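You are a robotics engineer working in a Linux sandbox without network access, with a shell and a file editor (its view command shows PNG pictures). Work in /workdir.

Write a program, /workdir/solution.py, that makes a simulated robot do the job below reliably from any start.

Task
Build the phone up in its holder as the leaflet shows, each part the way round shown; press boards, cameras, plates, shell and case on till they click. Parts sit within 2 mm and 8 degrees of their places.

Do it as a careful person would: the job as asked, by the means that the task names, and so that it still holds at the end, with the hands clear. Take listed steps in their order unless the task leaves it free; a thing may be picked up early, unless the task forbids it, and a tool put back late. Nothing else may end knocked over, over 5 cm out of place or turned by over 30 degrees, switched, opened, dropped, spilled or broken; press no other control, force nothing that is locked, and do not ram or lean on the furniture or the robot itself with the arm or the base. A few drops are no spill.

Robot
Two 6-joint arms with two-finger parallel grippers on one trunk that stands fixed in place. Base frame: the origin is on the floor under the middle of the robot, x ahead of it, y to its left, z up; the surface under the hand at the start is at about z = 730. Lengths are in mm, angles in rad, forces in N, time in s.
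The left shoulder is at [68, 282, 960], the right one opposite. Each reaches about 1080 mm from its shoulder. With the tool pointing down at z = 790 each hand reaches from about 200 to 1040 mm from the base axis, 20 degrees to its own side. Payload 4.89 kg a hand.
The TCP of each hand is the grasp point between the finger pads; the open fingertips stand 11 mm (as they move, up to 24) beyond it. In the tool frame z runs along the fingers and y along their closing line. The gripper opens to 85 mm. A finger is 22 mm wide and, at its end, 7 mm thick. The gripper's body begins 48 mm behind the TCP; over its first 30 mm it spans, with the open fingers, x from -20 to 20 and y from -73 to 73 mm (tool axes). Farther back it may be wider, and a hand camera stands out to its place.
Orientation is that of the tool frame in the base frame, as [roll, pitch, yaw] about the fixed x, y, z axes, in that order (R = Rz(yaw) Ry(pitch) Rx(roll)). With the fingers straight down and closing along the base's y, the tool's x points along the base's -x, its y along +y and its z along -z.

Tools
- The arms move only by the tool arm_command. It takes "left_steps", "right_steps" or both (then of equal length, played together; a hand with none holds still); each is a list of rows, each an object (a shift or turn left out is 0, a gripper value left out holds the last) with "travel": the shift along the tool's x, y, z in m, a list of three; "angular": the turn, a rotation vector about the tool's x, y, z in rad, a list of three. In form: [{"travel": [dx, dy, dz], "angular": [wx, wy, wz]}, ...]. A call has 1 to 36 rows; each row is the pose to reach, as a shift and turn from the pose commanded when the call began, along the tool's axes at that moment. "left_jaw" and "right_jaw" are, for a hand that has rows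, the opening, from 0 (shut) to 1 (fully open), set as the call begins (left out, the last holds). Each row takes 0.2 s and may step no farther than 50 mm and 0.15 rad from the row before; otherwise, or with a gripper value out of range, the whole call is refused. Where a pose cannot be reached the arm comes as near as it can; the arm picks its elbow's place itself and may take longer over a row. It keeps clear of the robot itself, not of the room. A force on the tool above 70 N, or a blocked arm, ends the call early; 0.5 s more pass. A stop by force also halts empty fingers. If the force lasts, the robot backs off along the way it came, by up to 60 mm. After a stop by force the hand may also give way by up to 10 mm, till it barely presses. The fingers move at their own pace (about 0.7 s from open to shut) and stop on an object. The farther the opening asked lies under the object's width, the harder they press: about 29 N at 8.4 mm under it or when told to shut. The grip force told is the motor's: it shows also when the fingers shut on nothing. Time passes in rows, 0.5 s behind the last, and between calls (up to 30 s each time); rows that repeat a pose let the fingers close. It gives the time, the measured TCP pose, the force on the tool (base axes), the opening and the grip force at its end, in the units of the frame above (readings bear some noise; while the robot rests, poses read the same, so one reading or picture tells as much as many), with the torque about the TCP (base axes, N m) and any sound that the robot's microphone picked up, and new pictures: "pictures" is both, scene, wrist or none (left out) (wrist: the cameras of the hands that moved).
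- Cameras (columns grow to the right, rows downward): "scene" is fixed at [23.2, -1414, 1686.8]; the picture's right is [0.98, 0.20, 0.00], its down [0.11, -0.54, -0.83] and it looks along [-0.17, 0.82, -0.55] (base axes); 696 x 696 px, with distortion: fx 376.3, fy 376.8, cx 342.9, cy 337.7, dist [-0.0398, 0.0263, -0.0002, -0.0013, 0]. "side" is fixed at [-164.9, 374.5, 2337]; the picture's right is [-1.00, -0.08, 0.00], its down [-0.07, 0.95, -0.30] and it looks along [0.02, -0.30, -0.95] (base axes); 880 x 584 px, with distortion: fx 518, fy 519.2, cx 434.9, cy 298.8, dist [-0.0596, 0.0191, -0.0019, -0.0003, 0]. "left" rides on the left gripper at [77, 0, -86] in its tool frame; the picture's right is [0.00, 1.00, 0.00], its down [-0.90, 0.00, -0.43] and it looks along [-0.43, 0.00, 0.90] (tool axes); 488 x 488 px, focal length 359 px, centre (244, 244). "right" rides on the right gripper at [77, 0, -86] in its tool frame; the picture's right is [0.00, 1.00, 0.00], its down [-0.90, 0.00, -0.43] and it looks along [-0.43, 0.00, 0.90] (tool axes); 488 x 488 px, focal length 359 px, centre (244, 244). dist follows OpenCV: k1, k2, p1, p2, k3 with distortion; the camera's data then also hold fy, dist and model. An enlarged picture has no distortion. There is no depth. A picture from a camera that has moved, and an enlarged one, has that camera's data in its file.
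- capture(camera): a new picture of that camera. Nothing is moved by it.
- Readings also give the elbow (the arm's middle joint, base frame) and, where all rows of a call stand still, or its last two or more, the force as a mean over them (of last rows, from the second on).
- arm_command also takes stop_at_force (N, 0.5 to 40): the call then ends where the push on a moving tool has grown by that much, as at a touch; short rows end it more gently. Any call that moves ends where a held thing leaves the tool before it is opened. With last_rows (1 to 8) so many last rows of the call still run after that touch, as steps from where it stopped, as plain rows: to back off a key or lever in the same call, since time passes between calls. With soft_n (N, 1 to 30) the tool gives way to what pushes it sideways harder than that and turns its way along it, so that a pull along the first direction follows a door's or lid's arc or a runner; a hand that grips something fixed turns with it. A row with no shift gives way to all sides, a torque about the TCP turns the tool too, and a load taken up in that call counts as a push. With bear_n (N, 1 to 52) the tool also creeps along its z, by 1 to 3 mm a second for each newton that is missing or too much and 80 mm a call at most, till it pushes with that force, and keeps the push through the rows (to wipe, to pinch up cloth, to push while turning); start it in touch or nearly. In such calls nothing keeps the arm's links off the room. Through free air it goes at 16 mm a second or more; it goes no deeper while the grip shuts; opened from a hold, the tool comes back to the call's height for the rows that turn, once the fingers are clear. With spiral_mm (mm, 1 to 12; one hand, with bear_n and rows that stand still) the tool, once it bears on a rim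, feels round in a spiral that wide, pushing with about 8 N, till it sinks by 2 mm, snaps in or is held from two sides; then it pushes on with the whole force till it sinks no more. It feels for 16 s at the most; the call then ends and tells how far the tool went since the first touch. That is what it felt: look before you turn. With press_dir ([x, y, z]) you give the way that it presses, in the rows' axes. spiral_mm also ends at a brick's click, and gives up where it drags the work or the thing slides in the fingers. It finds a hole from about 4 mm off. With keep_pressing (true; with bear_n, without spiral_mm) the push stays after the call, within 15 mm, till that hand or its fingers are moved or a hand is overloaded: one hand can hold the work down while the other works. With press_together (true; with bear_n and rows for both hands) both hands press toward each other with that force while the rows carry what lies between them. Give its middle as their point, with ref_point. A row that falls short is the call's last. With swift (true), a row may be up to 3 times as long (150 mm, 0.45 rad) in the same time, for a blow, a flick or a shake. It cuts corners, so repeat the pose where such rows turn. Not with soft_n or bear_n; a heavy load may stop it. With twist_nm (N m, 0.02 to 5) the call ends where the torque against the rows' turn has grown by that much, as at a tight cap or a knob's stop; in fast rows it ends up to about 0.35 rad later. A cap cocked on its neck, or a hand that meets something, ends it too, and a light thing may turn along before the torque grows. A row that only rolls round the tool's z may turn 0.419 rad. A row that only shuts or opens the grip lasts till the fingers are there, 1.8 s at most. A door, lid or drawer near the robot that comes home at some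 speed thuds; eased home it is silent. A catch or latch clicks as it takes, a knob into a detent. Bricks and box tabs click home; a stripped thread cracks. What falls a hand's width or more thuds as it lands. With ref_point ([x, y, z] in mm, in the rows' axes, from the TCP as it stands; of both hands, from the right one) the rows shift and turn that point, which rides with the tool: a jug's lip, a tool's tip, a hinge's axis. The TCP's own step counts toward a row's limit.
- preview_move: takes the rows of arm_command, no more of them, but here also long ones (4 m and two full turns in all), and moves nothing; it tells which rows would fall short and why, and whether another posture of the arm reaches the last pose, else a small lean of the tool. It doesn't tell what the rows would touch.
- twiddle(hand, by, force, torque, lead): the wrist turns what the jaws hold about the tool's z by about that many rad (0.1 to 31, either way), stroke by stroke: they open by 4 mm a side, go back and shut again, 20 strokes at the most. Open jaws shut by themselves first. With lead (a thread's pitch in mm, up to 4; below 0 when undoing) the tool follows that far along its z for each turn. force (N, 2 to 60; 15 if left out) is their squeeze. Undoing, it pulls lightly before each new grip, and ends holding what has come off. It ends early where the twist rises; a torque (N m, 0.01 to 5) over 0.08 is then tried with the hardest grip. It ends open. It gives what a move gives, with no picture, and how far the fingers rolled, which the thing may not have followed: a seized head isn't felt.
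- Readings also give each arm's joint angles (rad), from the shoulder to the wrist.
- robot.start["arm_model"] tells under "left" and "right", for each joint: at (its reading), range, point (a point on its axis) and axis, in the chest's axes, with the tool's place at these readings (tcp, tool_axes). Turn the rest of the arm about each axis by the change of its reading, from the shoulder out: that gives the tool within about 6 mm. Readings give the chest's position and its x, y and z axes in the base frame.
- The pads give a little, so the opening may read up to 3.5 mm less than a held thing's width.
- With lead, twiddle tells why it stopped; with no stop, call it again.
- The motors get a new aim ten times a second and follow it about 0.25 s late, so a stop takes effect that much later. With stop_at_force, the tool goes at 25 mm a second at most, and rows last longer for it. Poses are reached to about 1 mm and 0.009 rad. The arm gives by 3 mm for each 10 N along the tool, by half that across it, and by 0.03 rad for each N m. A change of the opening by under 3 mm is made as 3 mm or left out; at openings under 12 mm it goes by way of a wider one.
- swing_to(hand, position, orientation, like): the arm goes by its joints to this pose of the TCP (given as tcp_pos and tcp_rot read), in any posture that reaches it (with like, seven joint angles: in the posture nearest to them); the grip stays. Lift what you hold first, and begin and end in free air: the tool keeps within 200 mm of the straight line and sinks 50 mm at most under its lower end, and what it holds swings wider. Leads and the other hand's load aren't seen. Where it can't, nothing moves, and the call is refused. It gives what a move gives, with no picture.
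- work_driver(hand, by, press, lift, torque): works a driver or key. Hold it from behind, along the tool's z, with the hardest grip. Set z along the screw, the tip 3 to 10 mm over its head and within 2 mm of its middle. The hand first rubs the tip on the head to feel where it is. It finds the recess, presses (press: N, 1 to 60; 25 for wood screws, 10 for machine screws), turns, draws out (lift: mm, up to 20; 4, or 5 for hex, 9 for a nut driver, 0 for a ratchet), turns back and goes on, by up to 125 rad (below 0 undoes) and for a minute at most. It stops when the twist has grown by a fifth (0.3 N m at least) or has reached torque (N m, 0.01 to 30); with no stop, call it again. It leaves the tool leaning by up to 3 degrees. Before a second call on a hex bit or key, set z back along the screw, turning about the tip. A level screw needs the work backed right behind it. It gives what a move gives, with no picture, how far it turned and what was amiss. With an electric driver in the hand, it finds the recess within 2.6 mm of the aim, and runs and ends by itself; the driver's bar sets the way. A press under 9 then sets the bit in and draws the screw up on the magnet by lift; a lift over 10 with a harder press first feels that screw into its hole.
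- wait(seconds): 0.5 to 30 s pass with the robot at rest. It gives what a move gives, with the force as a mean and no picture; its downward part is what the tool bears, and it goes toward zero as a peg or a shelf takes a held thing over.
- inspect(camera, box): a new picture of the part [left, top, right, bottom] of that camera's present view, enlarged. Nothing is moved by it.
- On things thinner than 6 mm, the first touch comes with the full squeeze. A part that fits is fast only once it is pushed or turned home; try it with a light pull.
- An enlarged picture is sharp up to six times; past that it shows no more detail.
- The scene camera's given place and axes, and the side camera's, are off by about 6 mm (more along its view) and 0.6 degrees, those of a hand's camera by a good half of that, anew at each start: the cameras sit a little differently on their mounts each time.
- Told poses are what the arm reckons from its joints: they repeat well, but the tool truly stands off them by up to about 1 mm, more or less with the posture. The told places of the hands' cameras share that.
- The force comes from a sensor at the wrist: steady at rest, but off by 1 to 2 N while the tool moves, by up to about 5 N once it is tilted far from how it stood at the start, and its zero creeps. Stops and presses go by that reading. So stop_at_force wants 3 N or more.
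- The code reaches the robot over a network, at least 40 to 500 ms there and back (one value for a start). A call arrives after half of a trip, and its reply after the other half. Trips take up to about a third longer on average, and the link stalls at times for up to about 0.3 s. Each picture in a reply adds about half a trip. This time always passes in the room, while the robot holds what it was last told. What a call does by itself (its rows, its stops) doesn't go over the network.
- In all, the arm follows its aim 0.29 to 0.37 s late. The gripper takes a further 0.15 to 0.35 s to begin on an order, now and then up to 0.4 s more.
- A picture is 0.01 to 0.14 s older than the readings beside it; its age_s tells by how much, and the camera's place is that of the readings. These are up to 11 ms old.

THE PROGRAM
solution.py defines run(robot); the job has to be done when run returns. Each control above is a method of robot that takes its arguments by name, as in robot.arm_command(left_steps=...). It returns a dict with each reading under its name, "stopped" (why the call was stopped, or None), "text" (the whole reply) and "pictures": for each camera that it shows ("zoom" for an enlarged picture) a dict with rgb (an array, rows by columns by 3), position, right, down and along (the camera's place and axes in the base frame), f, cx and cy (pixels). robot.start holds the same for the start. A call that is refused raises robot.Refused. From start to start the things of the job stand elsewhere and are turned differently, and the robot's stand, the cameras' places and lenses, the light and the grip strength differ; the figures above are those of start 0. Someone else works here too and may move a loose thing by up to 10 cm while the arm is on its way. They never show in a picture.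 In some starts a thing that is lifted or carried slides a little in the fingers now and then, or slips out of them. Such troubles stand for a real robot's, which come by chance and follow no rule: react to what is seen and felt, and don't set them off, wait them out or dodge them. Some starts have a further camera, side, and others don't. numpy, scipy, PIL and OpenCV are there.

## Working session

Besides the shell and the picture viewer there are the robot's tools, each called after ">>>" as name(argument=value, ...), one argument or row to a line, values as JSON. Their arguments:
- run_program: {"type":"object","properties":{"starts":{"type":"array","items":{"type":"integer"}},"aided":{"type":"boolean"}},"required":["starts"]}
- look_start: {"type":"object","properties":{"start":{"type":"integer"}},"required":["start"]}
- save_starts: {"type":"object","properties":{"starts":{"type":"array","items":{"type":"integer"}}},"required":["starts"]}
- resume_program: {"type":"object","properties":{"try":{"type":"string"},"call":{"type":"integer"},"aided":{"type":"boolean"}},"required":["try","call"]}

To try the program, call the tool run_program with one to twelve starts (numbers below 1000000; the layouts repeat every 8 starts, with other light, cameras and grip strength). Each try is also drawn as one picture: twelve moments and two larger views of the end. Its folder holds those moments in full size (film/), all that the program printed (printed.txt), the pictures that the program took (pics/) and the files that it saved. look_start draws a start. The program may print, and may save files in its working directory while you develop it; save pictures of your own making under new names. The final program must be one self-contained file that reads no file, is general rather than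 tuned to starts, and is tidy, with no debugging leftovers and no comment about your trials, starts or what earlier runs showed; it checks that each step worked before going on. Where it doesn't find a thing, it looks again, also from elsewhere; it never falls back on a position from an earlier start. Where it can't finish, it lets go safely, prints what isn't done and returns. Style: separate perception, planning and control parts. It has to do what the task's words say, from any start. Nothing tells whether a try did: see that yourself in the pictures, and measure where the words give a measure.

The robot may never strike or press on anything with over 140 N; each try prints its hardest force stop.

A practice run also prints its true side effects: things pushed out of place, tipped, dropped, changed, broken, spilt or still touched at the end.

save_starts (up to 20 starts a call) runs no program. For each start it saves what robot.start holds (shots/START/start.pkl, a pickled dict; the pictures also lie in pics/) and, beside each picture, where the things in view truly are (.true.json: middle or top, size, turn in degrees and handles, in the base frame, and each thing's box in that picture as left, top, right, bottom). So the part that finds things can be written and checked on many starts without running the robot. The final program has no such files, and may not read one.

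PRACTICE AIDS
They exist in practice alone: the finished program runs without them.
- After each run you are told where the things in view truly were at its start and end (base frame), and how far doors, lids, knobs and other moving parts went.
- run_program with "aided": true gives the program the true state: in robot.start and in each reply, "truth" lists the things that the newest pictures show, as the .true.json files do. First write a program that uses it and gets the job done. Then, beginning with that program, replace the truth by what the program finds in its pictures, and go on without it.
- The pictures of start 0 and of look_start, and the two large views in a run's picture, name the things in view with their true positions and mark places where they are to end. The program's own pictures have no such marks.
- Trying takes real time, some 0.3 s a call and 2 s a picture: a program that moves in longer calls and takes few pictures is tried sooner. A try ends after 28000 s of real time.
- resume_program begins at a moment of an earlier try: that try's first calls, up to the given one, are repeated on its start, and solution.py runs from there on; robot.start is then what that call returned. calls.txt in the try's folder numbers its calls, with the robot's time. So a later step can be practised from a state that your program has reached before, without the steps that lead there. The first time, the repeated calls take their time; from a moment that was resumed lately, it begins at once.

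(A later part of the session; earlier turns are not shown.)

```bash
cd /workdir && cat dev/src/40_control.py dev/src/25_finding.py
```

```text
# ======================================================================================
# Control
# ======================================================================================

ARM_STIFFNESS = 2.7     # N/mm along the tool
PINCH_FORCE = 7         # on what a flat part lies on; it keeps the fingertips from riding up over the part's edges


class Trouble(Exception):
    """A step did not go as planned."""


class OutOfReach(Trouble):
    """The arm fell short of a pose."""


class Lost(Trouble):
    """A part is nowhere to be seen."""


def glide(start, end, step, angle=0.13):
    """Poses on the straight way from start to end, the end included."""
    x = untwist(inv(start) @ end)
    count = int(max(1, np.ceil(norm(x[:3]) / step - 1e-6), np.ceil(norm(x[3:]) / angle)))
    return [start @ twist(x * k / count) for k in range(1, count + 1)]


def sweep(start, end, step, angle):
    """As glide, for a tool that points downwards: it turns by way of its usual heading, not round the back."""
    a, b = (np.r_[T[:3, 3], attitude(T)] for T in (start, end))
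    count = int(np.ceil(max(1, norm((b - a)[:3]) / step, (norm((b - a)[3:5]) + abs(b[5] - a[5])) / angle)))
    return [placed(turn(np.r_[x[3:5], 0], 1) @ turn(EZ, x[5]) @ upright(), x[:3]) for x in np.linspace(a, b, count + 1)[1:]]


def nearest_on_path(poses, T):
    """The pose on the path through these poses that lies nearest to T."""
    dense = poses[:1] + [P for A, B in zip(poses, poses[1:]) for P in glide(A, B, 0.1, 0.002)]
    return min(dense, key=lambda P: norm(P[:3, 3] - T[:3, 3]) + 20 * angle_between(P, T))


class Arm:
    """One arm with its gripper and camera."""

    def __init__(self, robot, side):
        self.robot, self.side = robot, side
        self.mount = np.eye(4)          # how the camera sits off its nominal pose
        self.stretch = np.zeros(3)      # how the fingertips sit off theirs, as that camera sees it
        self.load = np.zeros((0, 3))    # corners of what the hand holds, in the tool's frame
        self.clicks = 0
        self.reach = {}                 # which steep or near poses the arm can take
        self.posture = list(robot.start[side + '_joint angles'])
        self.read(robot.start)
        self.aim = self.tcp
        picture = robot.start['pictures'][side]
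        self.camera = inv(self.tcp) @ told_pose(picture)
        self.focal, self.pixels = picture['f'], len(picture['rgb'])

    def read(self, reply):
        rotation = Rotation.from_euler('xyz', reply[self.side + '_tcp_rot']).as_matrix()
        self.tcp = pose(reply[self.side + '_tcp_pos'], rotation)
        self.force = np.array(reply[self.side + '_contact_force'], float)
        self.opening = float(reply[self.side + '_opening'])
        self.stopped = reply['stopped']
        self.clicks += sum(line.startswith('heard') and ('snap' in line or 'click' in line)
                           for line in reply['text'].splitlines())

    def tips(self, opening):
        """The tip frame in the tool's frame."""
        return shift(*(self.stretch + finger_length(opening) * EZ))

    def rows(self, poses):
        steps = (untwist(inv(self.aim) @ T) for T in poses)
        return {self.side + '_steps': [dict(travel=(x[:3] / 1000).tolist(), angular=x[3:].tolist()) for x in steps]}

    def reachable(self, tips):
        """Whether the arm can bring the fingertips to that pose, with some lean to spare."""
        x = attitude(tips)
        if norm(x[:2]) < rad(30) and abs(x[2]) < rad(100) and tips[0, 3] > 420:
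            return True
        key = (*np.round(tips[:3, 3] / 25), *np.round(x / 0.1))
        if key not in self.reach:
            further = placed(turn(np.r_[x[:2], 0], 0.08) @ tips, tips[:3, 3]) @ inv(self.tips(20))
            path = sweep(self.aim, shift(z=50) @ further, 60, 0.25) + [further]
            self.reach[key] = 'fall short' not in self.robot.preview_move(**self.rows(path))['text']
        return self.reach[key]

    def play(self, poses, jaw=None, **options):
        """Runs through the poses; tells whether that went without a stop."""
        for first in range(0, len(poses), 36):
            batch = poses[first:first + 36]
            options.update(self.rows(batch))
            if jaw is not None:
                options[self.side + '_jaw'] = float(np.clip(jaw / WIDEST, 0, 1))
            self.read(self.robot.arm_command(**options))
            if self.stopped:
                on_path = "row's line" in self.stopped
                self.aim = nearest_on_path([self.aim] + batch, self.tcp) if on_path else self.tcp
                return False
            self.aim = batch[-1]
        return True

    def go(self, *targets, step=40.0, rest=1, **options):
        poses = [self.aim]
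        for target in targets:
            poses += glide(poses[-1], target, step)
        return self.play(poses[1:] + poses[-1:] * rest, **options)

    def set_jaw(self, opening):
        self.go(self.aim, jaw=opening, rest=4)

    def above(self, T, height):
        """T, raised if need be so that fingers and load are above that height."""
        ends = apply(self.tips(11), box_corners((-PAD_HALF_WIDTH, -12 - self.opening / 2, 0), (PAD_HALF_WIDTH, 12 + self.opening / 2, 0)))
        return shift(z=max(0.0, height - apply(T, np.vstack([ends, self.load]))[:, 2].min())) @ T

    def travel(self, target, height, jaw=None):
        """Goes up to that height, across and down to the target."""
        step, angle = (20, 0.09) if len(self.load) else (45, 0.14)
        poses = [self.aim]
        start, end = self.above(self.aim, height), self.above(target, height)
        if start[2, 3] > self.aim[2, 3] + 0.5:
            poses += glide(self.aim, start, step / 2) + [start]
            if jaw is not None:
                self.play(poses[1:])
                poses = [self.aim]
        poses += [self.above(T, height) for T in sweep(start, end, step, angle)]
        if end[2, 3] > target[2, 3] + 0.5:
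            poses += [end] + glide(end, target, step / 3)
        if self.play(poses[1:] + [target] * 2, jaw) and 2 < norm(self.tcp[:3, 3] - target[:3, 3]) < 20:
            self.go(target)
            self.aim = self.tcp
            self.go(target, step=5, rest=2)
        if self.stopped:
            raise Trouble(f'the {self.side} arm was {self.stopped.partition(";")[0]}')
        if norm(self.tcp[:3, 3] - target[:3, 3]) > 4 or angle_between(self.tcp, target) > 0.05:
            self.aim = self.tcp
            raise OutOfReach(f'the {self.side} arm did not get where it was sent')

    def unwind(self, target):
        """Rises and swings to the target in the posture that the arm had at the start."""
        self.go(shift(z=120) @ self.aim, step=20)
        angles = Rotation.from_matrix(target[:3, :3]).as_euler('xyz')
        self.read(self.robot.swing_to(hand=self.side, position=target[:3, 3].tolist(), orientation=angles.tolist(), like=self.posture))
        self.aim = self.tcp
        self.go(target)

    def trim(self, way=EZ):
        """Takes a step down in free air and corrects the aim by what the tool then reads sideways.

        The arm ignores changes of under a millimetre, so the correction comes with the next step.
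        """
        self.go(shift(*(-2.2 * way)) @ self.aim, rest=2)
        miss = self.tcp[:3, 3] - self.aim[:3, 3]
        turned = twist(np.r_[0, 0, 0, 0.8 * untwist(inv(self.aim) @ self.tcp)[3:]])
        self.aim = shift(*(0.6 * (miss - (miss @ way) * way))) @ self.aim @ turned

    def lower(self, target, way=EZ, force=4):
        """Goes down along way to the target, or till it touches; gives the distance left."""
        last = shift(*(2.2 * way)) @ target
        if (self.aim[:3, 3] - last[:3, 3]) @ way < 1 or self.go(last, step=2.2, rest=0, stop_at_force=force):
            self.go(target, step=3.3, rest=2)
        return (self.tcp[:3, 3] - target[:3, 3]) @ way

    def feel(self, target, force=3):
        """Creeps towards the target till it touches; tells whether it did."""
        return not self.go(target, step=1.0, rest=1, stop_at_force=force)

    def pinch(self, opening, way):
        """Closes the fingers to that opening while their corners bear on the surface just below them."""
        bearing = self.feel(shift(*(-2.4 * way)) @ self.aim)
        touching = self.aim
        if bearing:
            self.go(shift(*(-PINCH_FORCE / ARM_STIFFNESS * way)) @ touching, step=3)
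        self.set_jaw(opening)
        self.go(touching, step=3, rest=2)

    def push(self, direction, force):
        """Pushes on what the tool touches with that force and draws back a little; gives how far it got."""
        start = self.aim
        self.go(shift(*(direction * force / 2)) @ start, step=1.2, rest=2, stop_at_force=force)
        reached = self.tcp
        self.go(shift(*(-2.5 * direction)) @ start, step=4)
        return reached

    def look(self, point=None, radius=None):
        """A picture; enlarged to a ball of that radius about the point, if these are given."""
        half = u = v = self.pixels // 2
        if point is not None:
            q = apply(inv(self.tcp @ self.camera @ self.mount), point)
            half = int(np.clip(self.focal * radius / q[2], self.pixels / 12 + 1, half))
            u, v = np.clip(q[:2] / q[2] * self.focal + u, half, self.pixels - half).astype(int).tolist()
        reply = self.robot.inspect(camera=self.side, box=[u - half, v - half, u + half, v + half])
        if self.side + '_tcp_pos' in reply:
            self.read(reply)
        view = View(reply['pictures']['zoom'], self.tcp @ self.camera, self.mount)
        if self.opening > WIDEST - 3:
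            for finger in (self.tcp @ self.tips(self.opening) @ hand_solids(self.opening - 2))[:4]:
                view.hide(apply(finger, CUBE))
        return view


def overturned(part):
    """The other lies in which a part may come to rest; the large ones don't fall far enough to turn over."""
    return LIES[1:] if part.tumbles else LIES[1:2] if SHAPES[part.name].radius < 30 else []


def scan(shape, view, z, rests, headings, cell_mm, count):
    """The best matches anywhere in a picture from above: scores and poses, with the middle at height z."""
    middle = view.ground(view.centre, z)
    step = max(1, round(cell_mm * view.scale(middle)))
    reach = len(view.rgb) // (2 * step)
    guesses = [centred(shape, turn(EZ, a) @ rest, middle) for rest in rests for a in headings]
    maps = np.array([match_map(shape, view.unhidden(), T, reach, step) for T in guesses])
    grid = np.stack(np.meshgrid(*[np.arange(-reach, reach + 1)] * 2), -1).reshape(-1, 2) * step + view.centre
    best, found = maps.max(0) * pick_pixels(view.clear, grid).reshape(maps.shape[1:]), []
    for _ in range(count):
        v, u = np.unravel_index(best.argmax(), best.shape)
        point = view.ground(view.centre + (np.array([u, v]) - reach) * step, z)
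        found.append((best[v, u], centred(shape, guesses[maps[:, v, u].argmax()], point)))
        cv2.circle(best, (int(u), int(v)), int(max(shape.radius, 8) / cell_mm), -9, -1)
    return found


def stiffness(T, frame, shifts, turns):
    """A prior at T that allows these deviations (mm and rad) along the axes of frame."""
    R = np.kron(np.eye(2), frame[:3, :3].T @ T[:3, :3])
    return T, R.T @ np.diag(1 / np.square(np.r_[shifts, turns])) @ R


def refine_flat(name, views, T):
    """The pose of a large level thing that lies at about T and at that height."""
    return levelled(refine(SHAPES[name], views, T, (12, 8, 5, 3), stiffness(T, np.eye(4), (50, 50, 0.1), (1e-3, 1e-3, 1))).pose)


def find_flat(name, view, z, headings, cell_mm):
    """A large level thing at about height z, from one picture from above."""
    shape = SHAPES[name]
    score, T = scan(shape, view, z + shape.middle[2], [np.eye(4)], headings, cell_mm, 1)[0]
    return score, refine_flat(name, [view], T)


def distant_shape(part):
    return SHAPES.get(part.name + ' from afar', SHAPES[part.name])


def glimpse(shape, view, T):
    """A part's pose from one distant picture, which tells little of its height."""
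    reaches = (4, 3, 2) if shape.radius < 30 else (9, 6, 4, 2)
    sighting = refine(shape, [view], T, reaches, stiffness(T, np.eye(4), (20, 20, 3), (0.15, 0.15, 1)))
    shown = view.clear[shape.paint(view, sighting.pose) > 0]
    return sighting._replace(edges=sighting.edges * shown.sum() / max(shown.size, 1))


def search(part, view, z, any_lie=True):
    """Where the part may lie in a picture from above, the likeliest first."""
    shape, sightings = distant_shape(part), []
    cell = np.clip(shape.radius / 14, 1.1, 3.5)
    headings = np.arange(0, 2 * np.pi / part.ways - 0.01, rad(15 if shape.radius < 30 else 7.5))
    spots = scan(shape, view, z + shape.middle[2], [np.eye(4)], headings, cell, 6)
    if any_lie and overturned(part):
        spots += scan(shape, view, z + shape.middle[2], overturned(part)[:3], headings, cell, 4)
    for _, T in spots:
        guesses = leanings(shape, T, rad([-5, 0, 5]), rad([24 if shape.radius < 30 else 8]))
        sightings += [max((glimpse(shape, view, G) for _, G in best_matches(shape, view, guesses, 3 * cell, cell / 2)[:3]),
                          key=Sighting.merit)]
    return sorted(sightings, key=Sighting.merit, reverse=True)


def sort_out(parts, view, z, known):
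    """Poses for as many of the parts as a picture from above shows; known holds where they were last seen."""
    found = {}

    def claim(part, sighting):
        shape = SHAPES[part.name]
        free = pick_pixels(view.clear, view.project(apply(sighting.pose, [shape.middle])))[0]
        if part not in found and free and sighting.score() > 0.85:
            found[part] = sighting.pose
            view.hide(apply(sighting.pose, shape.corners))

    parts = sorted(parts, key=lambda part: -SHAPES[part.name].radius)
    for part in parts:
        if part in known:
            sighting = glimpse(distant_shape(part), view, known[part])
            if sighting.markings > 0.3 or sighting.edges > 0.85:
                claim(part, sighting)
    for part in parts:
        if part not in found and SHAPES[part.name].radius > 12:
            claim(part, search(part, view, z, any_lie=False)[0])
    rivals = [(part, sighting) for part in parts if part not in found for sighting in search(part, view, z)]
    for rival in sorted(rivals, key=lambda rival: -rival[1].merit()):
        claim(*rival)
    return found


def measure(part, views, T, possible):
    """The part's pose from close views, in any possible lie; where lies look alike, the one nearest to T."""
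    shape = SHAPES[part.name]
    middle = apply(T, shape.middle)
    best = None
    for turns, lie in product(([0], np.arange(1, 12 // part.ways) * np.pi / 6), [np.eye(4)] + overturned(part)):
        if best and (best.merit() > 1.15 or any(turns) and best.edges > 0.7):
            break
        rest = centred(shape, levelled(T) @ lie, middle)
        guesses = leanings(shape, rest, turns, rad([20] if any(turns) else [14, 27]))
        free = stereo_fit(shape, views, [T] * (not best) + guesses, keep=3 if best else 5)
        flat = centred(shape, levelled(free.pose), apply(free.pose, shape.middle))
        level = refine(shape, views, flat, (8, 5, 3, 2), stiffness(flat, np.eye(4), (9, 9, 9), (1e-4, 1e-4, 1)))
        level, free = (fit if possible(fit.pose) else Sighting(fit.pose, 0, 0, 0) for fit in (level, free))
        fit = level if level.score() > free.score() - 0.06 else free
        if best is None or fit.merit() > best.merit() + 0.03:
            best = fit
    return best


def in_place(part, views, T):
    """How well close views bear out that the part lies level at T, or a little proud of it."""
    shape = SHAPES[part.name]
    pixels = [best_shift(shape, view, T @ shift(z=0.7), 1.6, 0.2)[1] for view in views]
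    starts = [centred(shape, T, meeting_point(views, pixels)[0]), T, T @ shift(z=1.5)]
    prior = stiffness(T, T, (2 if part is SIM else 0.6, 0.6, 1.5), (0.015, 0.08 if part is SIM else 0.015, 0.03))
    return max((refine(shape, views, G, (9, 6, 4, 2), prior) for G in starts), key=Sighting.score)


def slot_filled(view, mouth):
    """Whether the SIM slot, with its middle at mouth, is closed: an open one is darker than the wall around it."""
    heights = np.arange(-2.4, 2.5, 0.2)
    slot, wall = (np.array([np.median(pick_pixels(view.channels[..., 0], view.project(apply(mouth, [(0, y, z) for y in span]))))
                            for z in heights]) for span in (np.arange(-5, 5.1), np.arange(-19, -9.9)))
    return np.convolve(slot / np.maximum(wall, 1), np.ones(7) / 7, 'valid').min() > 0.6


def find_fingers(view, tips, opening):
    """How far the fingertips stand beside the tip frame, along its x and y, from a picture of them."""
    shape = Shape([mark(side * (opening / 2 + offset), 20, width, 40, 0, colour) for side in (1, -1)
                   for offset, width, colour in ((0.82, 1.65, DARK), (4.22, 5.15, GREY))])
    front = pose((PAD_HALF_WIDTH, 0, 0), np.c_[-EY, -EZ, EX])
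    fits = []
    for x in np.arange(-2, 2.1, 0.8):
        for y in np.arange(-2, 2.1, 0.8):
            T = tips @ shift(x, y) @ front
            fits.append(refine(shape, [view], T, (7, 4, 2), stiffness(T, tips, (2, 2, 0.01), (0.01, 0.01, 0.01))))
    best = max(fits, key=lambda fit: fit.edges)
    return (inv(tips) @ best.pose @ inv(front))[:2, 3] if best.edges > 0.5 else np.zeros(2)


def follow(part, view, T, tool):
    """The pose of a part that lies at about T, from the picture taken just before gripping it."""
    shape = SHAPES[part.name]
    near = best_matches(shape, view, [T], 5, 0.4)[0][1]
    prior = stiffness(T, tool, (5, 5, 0.15), (0.02, 0.02, 0.1))
    return refine(shape, [view], near, (10, 6, 4, 3), prior)


def as_gripped(part, view, T, tool):
    """The pose of a part that has just been gripped at about T, and a copy of its shape with the edges as seen there."""
    shape = SHAPES[part.name]
    starts = [shift(*(x * tool[:3, 0])) @ T for x in (0, -0.8, 0.8)] + [best_matches(shape, view, [T], 2, 0.2)[0][1]]
    prior = stiffness(T, tool, (1.5, 1, 0.3), (0.02, 0.03, 0.02))
    sighting = max((refine(shape, [view], G, (10, 6, 4, 3), prior) for G in starts), key=Sighting.score)
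    for angle in rad([-22, -11, 11, 22]):
        G = centred(shape, turn(tool[:3, 0], angle) @ T, apply(sighting.pose, shape.middle))
        rolled = refine(shape, [view], G, (10, 6, 4, 3), stiffness(G, tool, (1.5, 1, 0.6), (0.15, 0.03, 0.02)))
        sighting = rolled if rolled.edges > sighting.edges + 0.1 else sighting
    index = shape.outline(view, sighting.pose)[2]
    points, found, _, weight = trace(shape, view, sighting.pose, 4)
    seen = apply(view.inverse @ sighting.pose, points)
    seen[:, :2] = (found - view.centre) / view.f * seen[:, 2:]
    imprint, clear = copy.copy(shape), weight > 0.7
    imprint.edges, imprint.owner, imprint.fillet = (rows[index[clear]] for rows in (shape.edges, shape.owner, shape.fillet))
    imprint.edges[:, 0] += (apply(inv(sighting.pose) @ view.pose, seen) - points)[clear]
    return sighting, imprint


def in_hand(imprint, view, T, tool):
    """The pose of a held part that was last known at T; it may have slid or swivelled between the pads."""
    still = refine(imprint, [view], T, (6, 4, 3), stiffness(T, tool, (1, 1, 0.3), (0.02, 0.03, 0.02)))
    if still.edges > 0.8:
        return still._replace(pose=T)
    middle = apply(T, imprint.middle)
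    guesses = [centred(imprint, turn(tool[:3, 1], a) @ T, middle - d * EZ)
               for a in rad([0, -7, 7, -15, 15, -25, 25]) for d in (0, 1.5, 3, 6)]
    prior = stiffness(T, tool, (2, 1, 3), (0.02, 0.2, 0.02))
    slid = max((refine(imprint, [view], G, (10, 6, 4, 3, 2), prior)
                for _, G in best_matches(imprint, view, guesses, 8, np.clip(imprint.radius / 40, 0.3, 1))[:4]), key=Sighting.score)
    return slid if slid.edges > still.edges + 0.12 else still._replace(pose=T)
```

```bash
cd /workdir && cat dev/src/50_job.py
```

```text
# ======================================================================================
# The job
# ======================================================================================

TABLE_HEIGHT = 730.0
CLICK_FORCES = (22, 31, 40)
LIGHT, FIRM = 1.2, 6.0  # how far under a part's width the jaws go; a firm pinch slips off a plate that is upside down
HANDLINGS = 18
CERTAIN = 0.95      # the score from which a close sighting is believed at once
VIEW_SPAN = 225.0
CLOSE_VIEWS = ((0, 27), (0, -10), (60, -10), (0, 55))    # the hand's yaw and pitch, the best first


class Worker:
    """One arm's share of the job."""

    def __init__(self, robot, side, fitted):
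        self.arm, self.fitted = Arm(robot, side), fitted
        self.sign = 1 if side == 'left' else -1
        self.parts = [part for part in PARTS if part.side == side]
        self.home = placed(upright(), (470, 400 * self.sign, TABLE_HEIGHT + 280))
        self.bench = None
        self.imprint = None     # how the part in the hand looked when it was gripped

    # ---- Getting about and looking ----

    def travel(self, target, jaw=None):
        self.arm.travel(target, self.bench.height(SAFE) if self.bench else TABLE_HEIGHT + 100, jaw)

    def park(self):
        try:
            self.travel(self.home, WIDEST)
        except OutOfReach:
            self.arm.unwind(self.home)

    def withdraw(self):
        """Parks the arm if it can be, whatever came before."""
        try:
            self.park()
        except (Trouble, self.arm.robot.Refused) as trouble:
            print(f'Not parked: {trouble}.')

    def view(self, point, yaw, pitch, distance, radius=None):
        """A picture of the point with the open hand turned and leant so, in degrees.

        The hand keeps to the middle of the bench, and leans outwards for what lies beside that.
        """
        frame = self.bench.chassis if self.bench else np.eye(4)
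        aside = apply(inv(frame), point)[1]
        roll = turn(EX, np.sign(aside) * np.arcsin(np.clip((abs(aside) - VIEW_SPAN) / distance, 0, 0.6)))
        target = viewpoint(point, frame @ roll @ upright(yaw, pitch), distance, self.arm.camera)
        if not self.arm.reachable(target @ self.arm.tips(WIDEST)):
            raise OutOfReach(f'the {self.arm.side} hand cannot look from there')
        self.travel(target, WIDEST)
        return self.arm.look(point, radius) if radius else self.arm.look()

    @staticmethod
    def mask(view, solids):
        for S in solids:
            view.hide(apply(S, CUBE))

    def close_views(self, part, T):
        """Two views of the part from different sides, or three once a grasp has failed."""
        shape, views = SHAPES[part.name], []
        middle = apply(T, shape.middle)
        for yaw, pitch in CLOSE_VIEWS:
            if len(views) < 2 + bool(self.bench.failed):
                with suppress(OutOfReach):
                    views.append(self.view(middle, yaw * self.sign, pitch, 200 + shape.radius / 2, shape.radius + 11))
        for view in views:
            if part is SIM and self.bench.in_slot(T):
                view.hide(apply(self.bench.chassis, ABOVE_SLOT))
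            elif self.bench.over_chassis(middle):
                view.rim = self.bench.height(RIBS)
        return views

    # ---- Learning the bench ----

    def get_bearings(self):
        """Finds the chassis and the tray, and by the empty chassis calibrates the camera and the fingers."""
        arm = self.arm
        for x, y in ((560, 0), (560, 200), (560, -200), (400, 0)):
            view = self.view(np.array([x, y, TABLE_HEIGHT]), 0, 25, 380)
            score, chassis = find_flat('chassis from afar', view, TABLE_HEIGHT - MAT, rad(np.arange(0, 360, 8)), 3)
            if score < 1:
                continue
            self.bench = Bench(arm.side, chassis, self.fitted, arm.reachable)
            middle = apply(chassis, (0, 0, FLOOR))
            views = [self.view(middle, yaw * self.sign, pitch, 200, 72) for yaw, pitch in ((0, 25), (0, -10), (60, 0), (-90, 0))]
            mount, chassis, quality = calibrate(views, chassis)
            if quality > 0.75:
                break
            self.bench = None
        else:
            raise Trouble('no empty chassis is to be seen')
        arm.mount, self.bench.chassis = mount, chassis
        floor = chassis @ shift(0, -10, FLOOR) @ upright() @ inv(arm.tips(0))
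        self.travel(shift(z=8) @ floor, 0)
        if not arm.feel(shift(z=-6) @ floor):
            raise Trouble('the floor of the chassis is not where it was seen')
        arm.go(shift(z=-1.2) @ arm.aim)
        arm.stretch[2] += arm.tcp[2, 3] - floor[2, 3]
        self.travel(shift(z=8) @ floor, 16)
        tips = arm.tcp @ arm.tips(arm.opening)
        arm.stretch[:2] += find_fingers(arm.look(apply(tips, (PAD_HALF_WIDTH, 0, -5)), 18), tips, arm.opening)
        view = self.view(apply(chassis, (-40, 190 * self.sign, TRAY)), 0, 25, 420)
        score, self.bench.tray = find_flat('tray', view, self.bench.height(TRAY), heading(chassis) + rad(np.arange(-30, 31, 3)), 4)
        if score < 1:
            raise Trouble(f'the {arm.side} tray is not to be seen')
        x, y = SHAPES['tray'].size[:2] / 2 - 12
        views = [self.view(apply(self.bench.tray, (end * x, -self.sign * y, 0)), 0, 25, 200, 36) for end in (1, -1)]
        self.bench.tray = refine_flat('tray', views, self.bench.tray)

    def survey(self):
        """Looks over the tray and notes where its parts lie now."""
        bench = self.bench
        view = self.view(bench.tray[:3, 3], 0, 25, 400, 142)
        self.mask(view, bench.blocks(HOLDER_BLOCKS + CHASSIS_BLOCKS[:1]))
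        waiting = [part for part in self.parts if part not in self.fitted]
        elsewhere = {part: T for part, T in bench.loose.items() if not pick_pixels(view.clear, view.project([T[:3, 3]]))[0]}
        waiting = [part for part in waiting if part not in elsewhere]
        found = sort_out(waiting, view, bench.height(TRAY + 4), bench.loose)
        found = {part: best_way_round(part, T, bench.loose.get(part, bench.chassis)) for part, T in found.items()}
        bench.loose = {**elsewhere, **found}

    def examine(self, part, T):
        """How well close views bear out that the part lies at about T, and its pose there."""
        bench, shape = self.bench, SHAPES[part.name]
        for _ in range(2):
            views = self.close_views(part, T)
            if len(views) < 2:
                return 0, T
            if np.allclose(T, bench.delivery(part)):
                sighting = in_place(part, views, T)
                if sighting.markings > 0.2 and sighting.score() > 0.8 and bench.delivered(part, sighting.pose):
                    return CERTAIN, sighting.pose
            sighting = measure(part, views, T, lambda guess: bench.can_lie(part, bench.rested(part, guess)))
            moved = norm(apply(sighting.pose, shape.middle) - apply(T, shape.middle))
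            T = bench.rested(part, sighting.pose)
            if sighting.score() < 0.6 or moved < 9:
                break
        return sighting.score(), T

    def guesses(self, part):
        """Poses at which the part may lie: where it was last, then what pictures from round about suggest."""
        bench = self.bench
        last = bench.loose.get(part)
        if last is not None:
            yield last
        centre = (bench.stand(part) if last is None else last)[:3, 3]
        spots = [apply(bench.chassis, (x, y * self.sign, TRAY + 4)) for x in (-170, 0, 110) for y in (-130, 20, 170, 320)]
        spots = [np.r_[centre[:2], bench.height(TRAY + 4)], apply(bench.chassis, (0, 0, FLOOR + 4))] + spots
        for yaw in (0, 40 * self.sign):
            for spot in sorted(spots, key=lambda spot: norm(spot[:2] - centre[:2])):
                try:
                    view = self.view(spot, yaw, 25, 340, 115)
                except OutOfReach:
                    continue
                self.mask(view, [S for other, T in bench.loose.items() if other != part for S in T @ part_solids(other)])
                if spot[2] < bench.height(0):
                    self.mask(view, bench.blocks(HOLDER_BLOCKS + CHASSIS_BLOCKS[:1]))
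                yield from (sighting.pose for sighting in search(part, view, spot[2])[:3] if sighting.score() > 0.85)

    def locate(self, part):
        """The part's pose: the first that close views leave in no doubt, or else the likeliest."""
        bench, tried, best = self.bench, [], (0.8, None)
        last = bench.loose.get(part, bench.chassis)
        for guess in self.guesses(part):
            if not any(bench.is_at(guess, other, 3, 9, 15) for other in tried):
                tried.append(guess)
                best = max(best, self.examine(part, guess), key=lambda result: result[0])
            if best[0] >= CERTAIN:
                break
        if best[1] is None:
            raise Lost(f'the {part.name} is not to be found')
        bench.loose[part] = best_way_round(part, best[1], last)
        return bench.loose[part]

    # ---- Handling a part ----

    def pick(self, part, T, grasp):
        """Grips the part; gives its pose in the tool's frame."""
        arm, shape = self.arm, SHAPES[part.name]
        tool = grasp.tips @ inv(arm.tips(grasp.width))
        rise = shape.size.max() * np.sin(tilt(inv(levelled(T)) @ T)) / 2 + 14
        self.travel(shift(*(rise * grasp.way)) @ T @ tool, grasp.width + 2 * grasp.slack)
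        arm.trim(grasp.way)
        sighting = follow(part, arm.look(apply(T, shape.middle), shape.radius + 5), T, arm.tcp)
        if sighting.score() < 0.7 or norm(sighting.pose[:3, 3] - T[:3, 3]) > 2.5:
            raise Trouble(f'the {part.name} no longer lies where it was')
        T = shift(*(sighting.pose[:2, 3] - T[:2, 3])) @ T
        if arm.lower(T @ tool, grasp.way) > 1.5:
            raise Trouble(f'the fingers met something beside the {part.name}')
        if grasp.bite < SHALLOW:
            arm.pinch(grasp.width - (FIRM if T[2, 2] > 0 else LIGHT), grasp.way)
        else:
            arm.set_jaw(grasp.width - LIGHT)
            arm.set_jaw(grasp.width - FIRM)
        if not -4 < arm.opening - grasp.width < 1.5:
            raise Trouble(f'the fingers did not close on the {part.name}')
        held = inv(arm.tcp) @ T
        held[1, 3] += arm.stretch[1] - apply(held, part_solids(part)[0][:3, 3])[1]
        view = arm.look(apply(arm.tcp @ held, shape.middle), shape.radius + 5)
        sighting, self.imprint = as_gripped(part, view, arm.tcp @ held, arm.tcp)
        if sighting.score() < 0.6:
            raise Trouble(f'the {part.name} is not seen between the fingers')
        if angle_between(sighting.pose, T) > rad(6):
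            raise Trouble(f'the {part.name} lies askew between the fingers')
        held = inv(arm.tcp) @ sighting.pose
        arm.load = apply(held, shape.corners)
        return held

    def check_hold(self, part, held, width):
        """The part's pose in the tool's frame as the camera sees it now."""
        arm, shape = self.arm, SHAPES[part.name]
        if arm.opening < width - 4:
            raise Trouble(f'the {part.name} slipped out of the fingers')
        view = arm.look(apply(arm.tcp @ held, shape.middle), shape.radius + 5)
        sighting = in_hand(self.imprint, view, arm.tcp @ held, arm.tcp)
        if sighting.edges < 0.45:
            raise Trouble(f'the {part.name} is not seen in the fingers')
        held = inv(arm.tcp) @ sighting.pose
        arm.load = apply(held, shape.corners)
        return held

    def set_down(self, part, held, width, goal):
        """Carries the part to the goal, or as near above it as the fingers have room to open."""
        arm, bench = self.arm, self.bench
        self.travel(shift(z=bench.height(SAFE - 8) - goal[2, 3]) @ goal @ inv(held))
        held = self.check_hold(part, held, width)
        drop = release_height(goal @ inv(held) @ arm.tips(width), width, bench.obstacles(part), margin=0.4)[0]
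        target = shift(z=drop) @ goal @ inv(held)
        arm.go(shift(z=max(bench.height(14.5) - goal[2, 3] - drop, 7) if goal[2, 3] > bench.height(0) else 7) @ target, step=5)
        arm.trim()
        left = arm.lower(target)
        print('  drop %.1f left %.1f' % (drop, left), arm.force, untwist(inv(goal) @ arm.tcp @ held)[:3])

    def feed_slot(self, part, held, width, goal):
        """Carries the SIM carrier to its slot and feeds it in as far as the fingers allow."""
        arm, bench = self.arm, self.bench
        inwards = bench.chassis[:3, 0]
        before = goal @ shift(x=SLOT_ENTRY - SHAPES[part.name].size[0] - 5)
        self.travel(shift(z=12) @ before @ inv(held))
        held = self.check_hold(part, held, width)
        arm.go(shift(z=6) @ before @ inv(held), step=3)
        arm.trim()
        arm.lower(before @ inv(held))
        held = self.check_hold(part, held, width)
        for y, z in ((0, 0), (0, 0.4), (0, -0.4), (0, 0.8), (0, -0.8), (0.6, 0), (-0.6, 0), (0, 1.2), (0, -1.2)):
            aside = shift(*(bench.chassis[:3, :3] @ (0, y, z)))
            arm.go(aside @ before @ shift(x=-1) @ inv(held), aside @ before @ shift(x=2.5) @ inv(held), step=3.6, rest=2)
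            print('  try', y, z, untwist(inv(goal) @ arm.tcp @ held))
            arm.go(aside @ goal @ inv(held), step=1.5, stop_at_force=4)
            print('    got', untwist(inv(goal) @ arm.tcp @ held), arm.force)
            if (goal[:3, 3] - (arm.tcp @ held)[:3, 3]) @ inwards < 3:
                return
        arm.go(before @ inv(held), step=3)
        raise Trouble(f'the {part.name} does not go into its slot')

    def let_go(self, width):
        arm = self.arm
        arm.set_jaw(width + 3.6)
        arm.load = arm.load[:0]
        arm.go(shift(z=8) @ arm.aim, step=2.7, rest=0)

    def move(self, part, T, haste):
        """Takes the part one step nearer to its place."""
        arm, bench = self.arm, self.bench
        plan = bench.plan(part, T, haste)
        if plan is None:
            raise Trouble(f'there is no way to grip the {part.name}')
        carry = self.feed_slot if part is SIM and np.allclose(plan.goal, bench.delivery(part)) else self.set_down
        width, origin = plan.grasp.width, None
        try:
            held = self.pick(part, T, plan.grasp)
            origin = arm.aim
            arm.go(shift(z=6) @ origin, step=2, rest=0)
            carry(part, held, width, plan.goal)
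            bench.loose[part], bench.failed = plan.goal, []
        except Trouble:
            bench.failed.append(T @ plan.grasp.tips)
            if origin is not None and arm.opening > width - 4:
                self.travel(shift(z=10) @ origin)
                arm.lower(origin)
            elif origin is not None:
                bench.loose[part] = bench.fallen(part, arm.tcp @ held)
            raise
        finally:
            self.let_go(width)

    def press(self, part, heard):
        """Presses the part into its seat with the shut fingers; tells whether it sits home."""
        arm, seat = self.arm, self.bench.seat(part)
        x, y, pitch = part.thumb
        spot = seat @ shift(x, y, part.height)
        target = spot @ upright(0, pitch) @ shift(x=PAD_HALF_WIDTH * np.sign(pitch)) @ inv(arm.tips(0))

        def touch():
            arm.feel(shift(z=-3) @ target)
            print('  touch %.2f' % (arm.tcp[2, 3] - target[2, 3]), arm.clicks - heard)
            return arm.tcp[2, 3] - target[2, 3]

        self.travel(shift(z=9) @ target, 0)
        arm.trim()
        proud = touch()
        if not -1.2 < proud < (2.6 if part.clicks else 0.9):
            self.bench.loose[part] = shift(z=proud / 2) @ seat
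            return False
        for force in CLICK_FORCES if part.clicks else (6,):
            proud = arm.push(-EZ, force)[2, 3] - target[2, 3]
            print('  press %d %.2f' % (force, proud), arm.clicks - heard)
            if arm.clicks > heard or not part.clicks:
                return True
            touch()
        return False

    def push_in(self, part):
        """Pushes the SIM carrier home with the side of the shut fingers; tells whether it is flush."""
        arm, chassis = self.arm, self.bench.chassis
        flush = chassis @ shift(WALL - PAD_HALF_WIDTH, part.seat[1], -1.5) @ upright() @ inv(arm.tips(0))
        inwards = chassis[:3, 0]
        self.travel(shift(*(-(SLOT_ENTRY + 8) * inwards)) @ flush, 0)
        for force in (4, 8):
            arm.go(shift(*((1 + force / 3) * inwards)) @ flush, step=2, stop_at_force=force)
            left = (flush[:3, 3] - arm.tcp[:3, 3]) @ inwards
            print('  pushed', left, arm.force)
            if left < 0.5:
                break
        arm.go(shift(*(-6 * inwards)) @ arm.aim, step=3)
        mouth = chassis @ shift(WALL, part.seat[1], part.seat[2] + part.height / 2)
        return left < 1 and slot_filled(self.view(mouth[:3, 3], 0, -30, 200, 24), mouth)

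    def fit(self, part):
        """Brings the part to its place and makes it fast."""
        bench, heard = self.bench, self.arm.clicks
        self.survey()
        for count in range(HANDLINGS):
            try:
                T = self.locate(part)
                if not bench.delivered(part, T):
                    self.move(part, T, 0.6 * count)
                elif self.push_in(part) if part is SIM else self.press(part, heard):
                    del bench.loose[part]
                    self.fitted.append(part)
                    return
            except Lost:
                raise
            except Trouble as trouble:
                print(f'Trying again: {trouble}.')
                if isinstance(trouble, OutOfReach):
                    self.park()
        raise Trouble(f'the {part.name} could not be fitted')


def assemble(workers, fitted):
    for side in ('right', 'left'):
        if workers[side].bench is None:
            workers[side].get_bearings()
            if side == 'right':
                workers[side].park()
    busy = workers['left']
    for part in PARTS[len(fitted):]:
        if workers[part.side] is not busy:
            busy.park()
            busy = workers[part.side]
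        busy.fit(part)
    busy.park()


def run(robot):
    fitted = []
    workers = {side: Worker(robot, side, fitted) for side in ('left', 'right')}
    try:
        assemble(workers, fitted)
    except (Trouble, robot.Refused) as trouble:
        print(f'Stopped: {trouble}. Not done: {", ".join(part.name for part in PARTS if part not in fitted) or "nothing"}.')
        for worker in workers.values():
            worker.withdraw()
```

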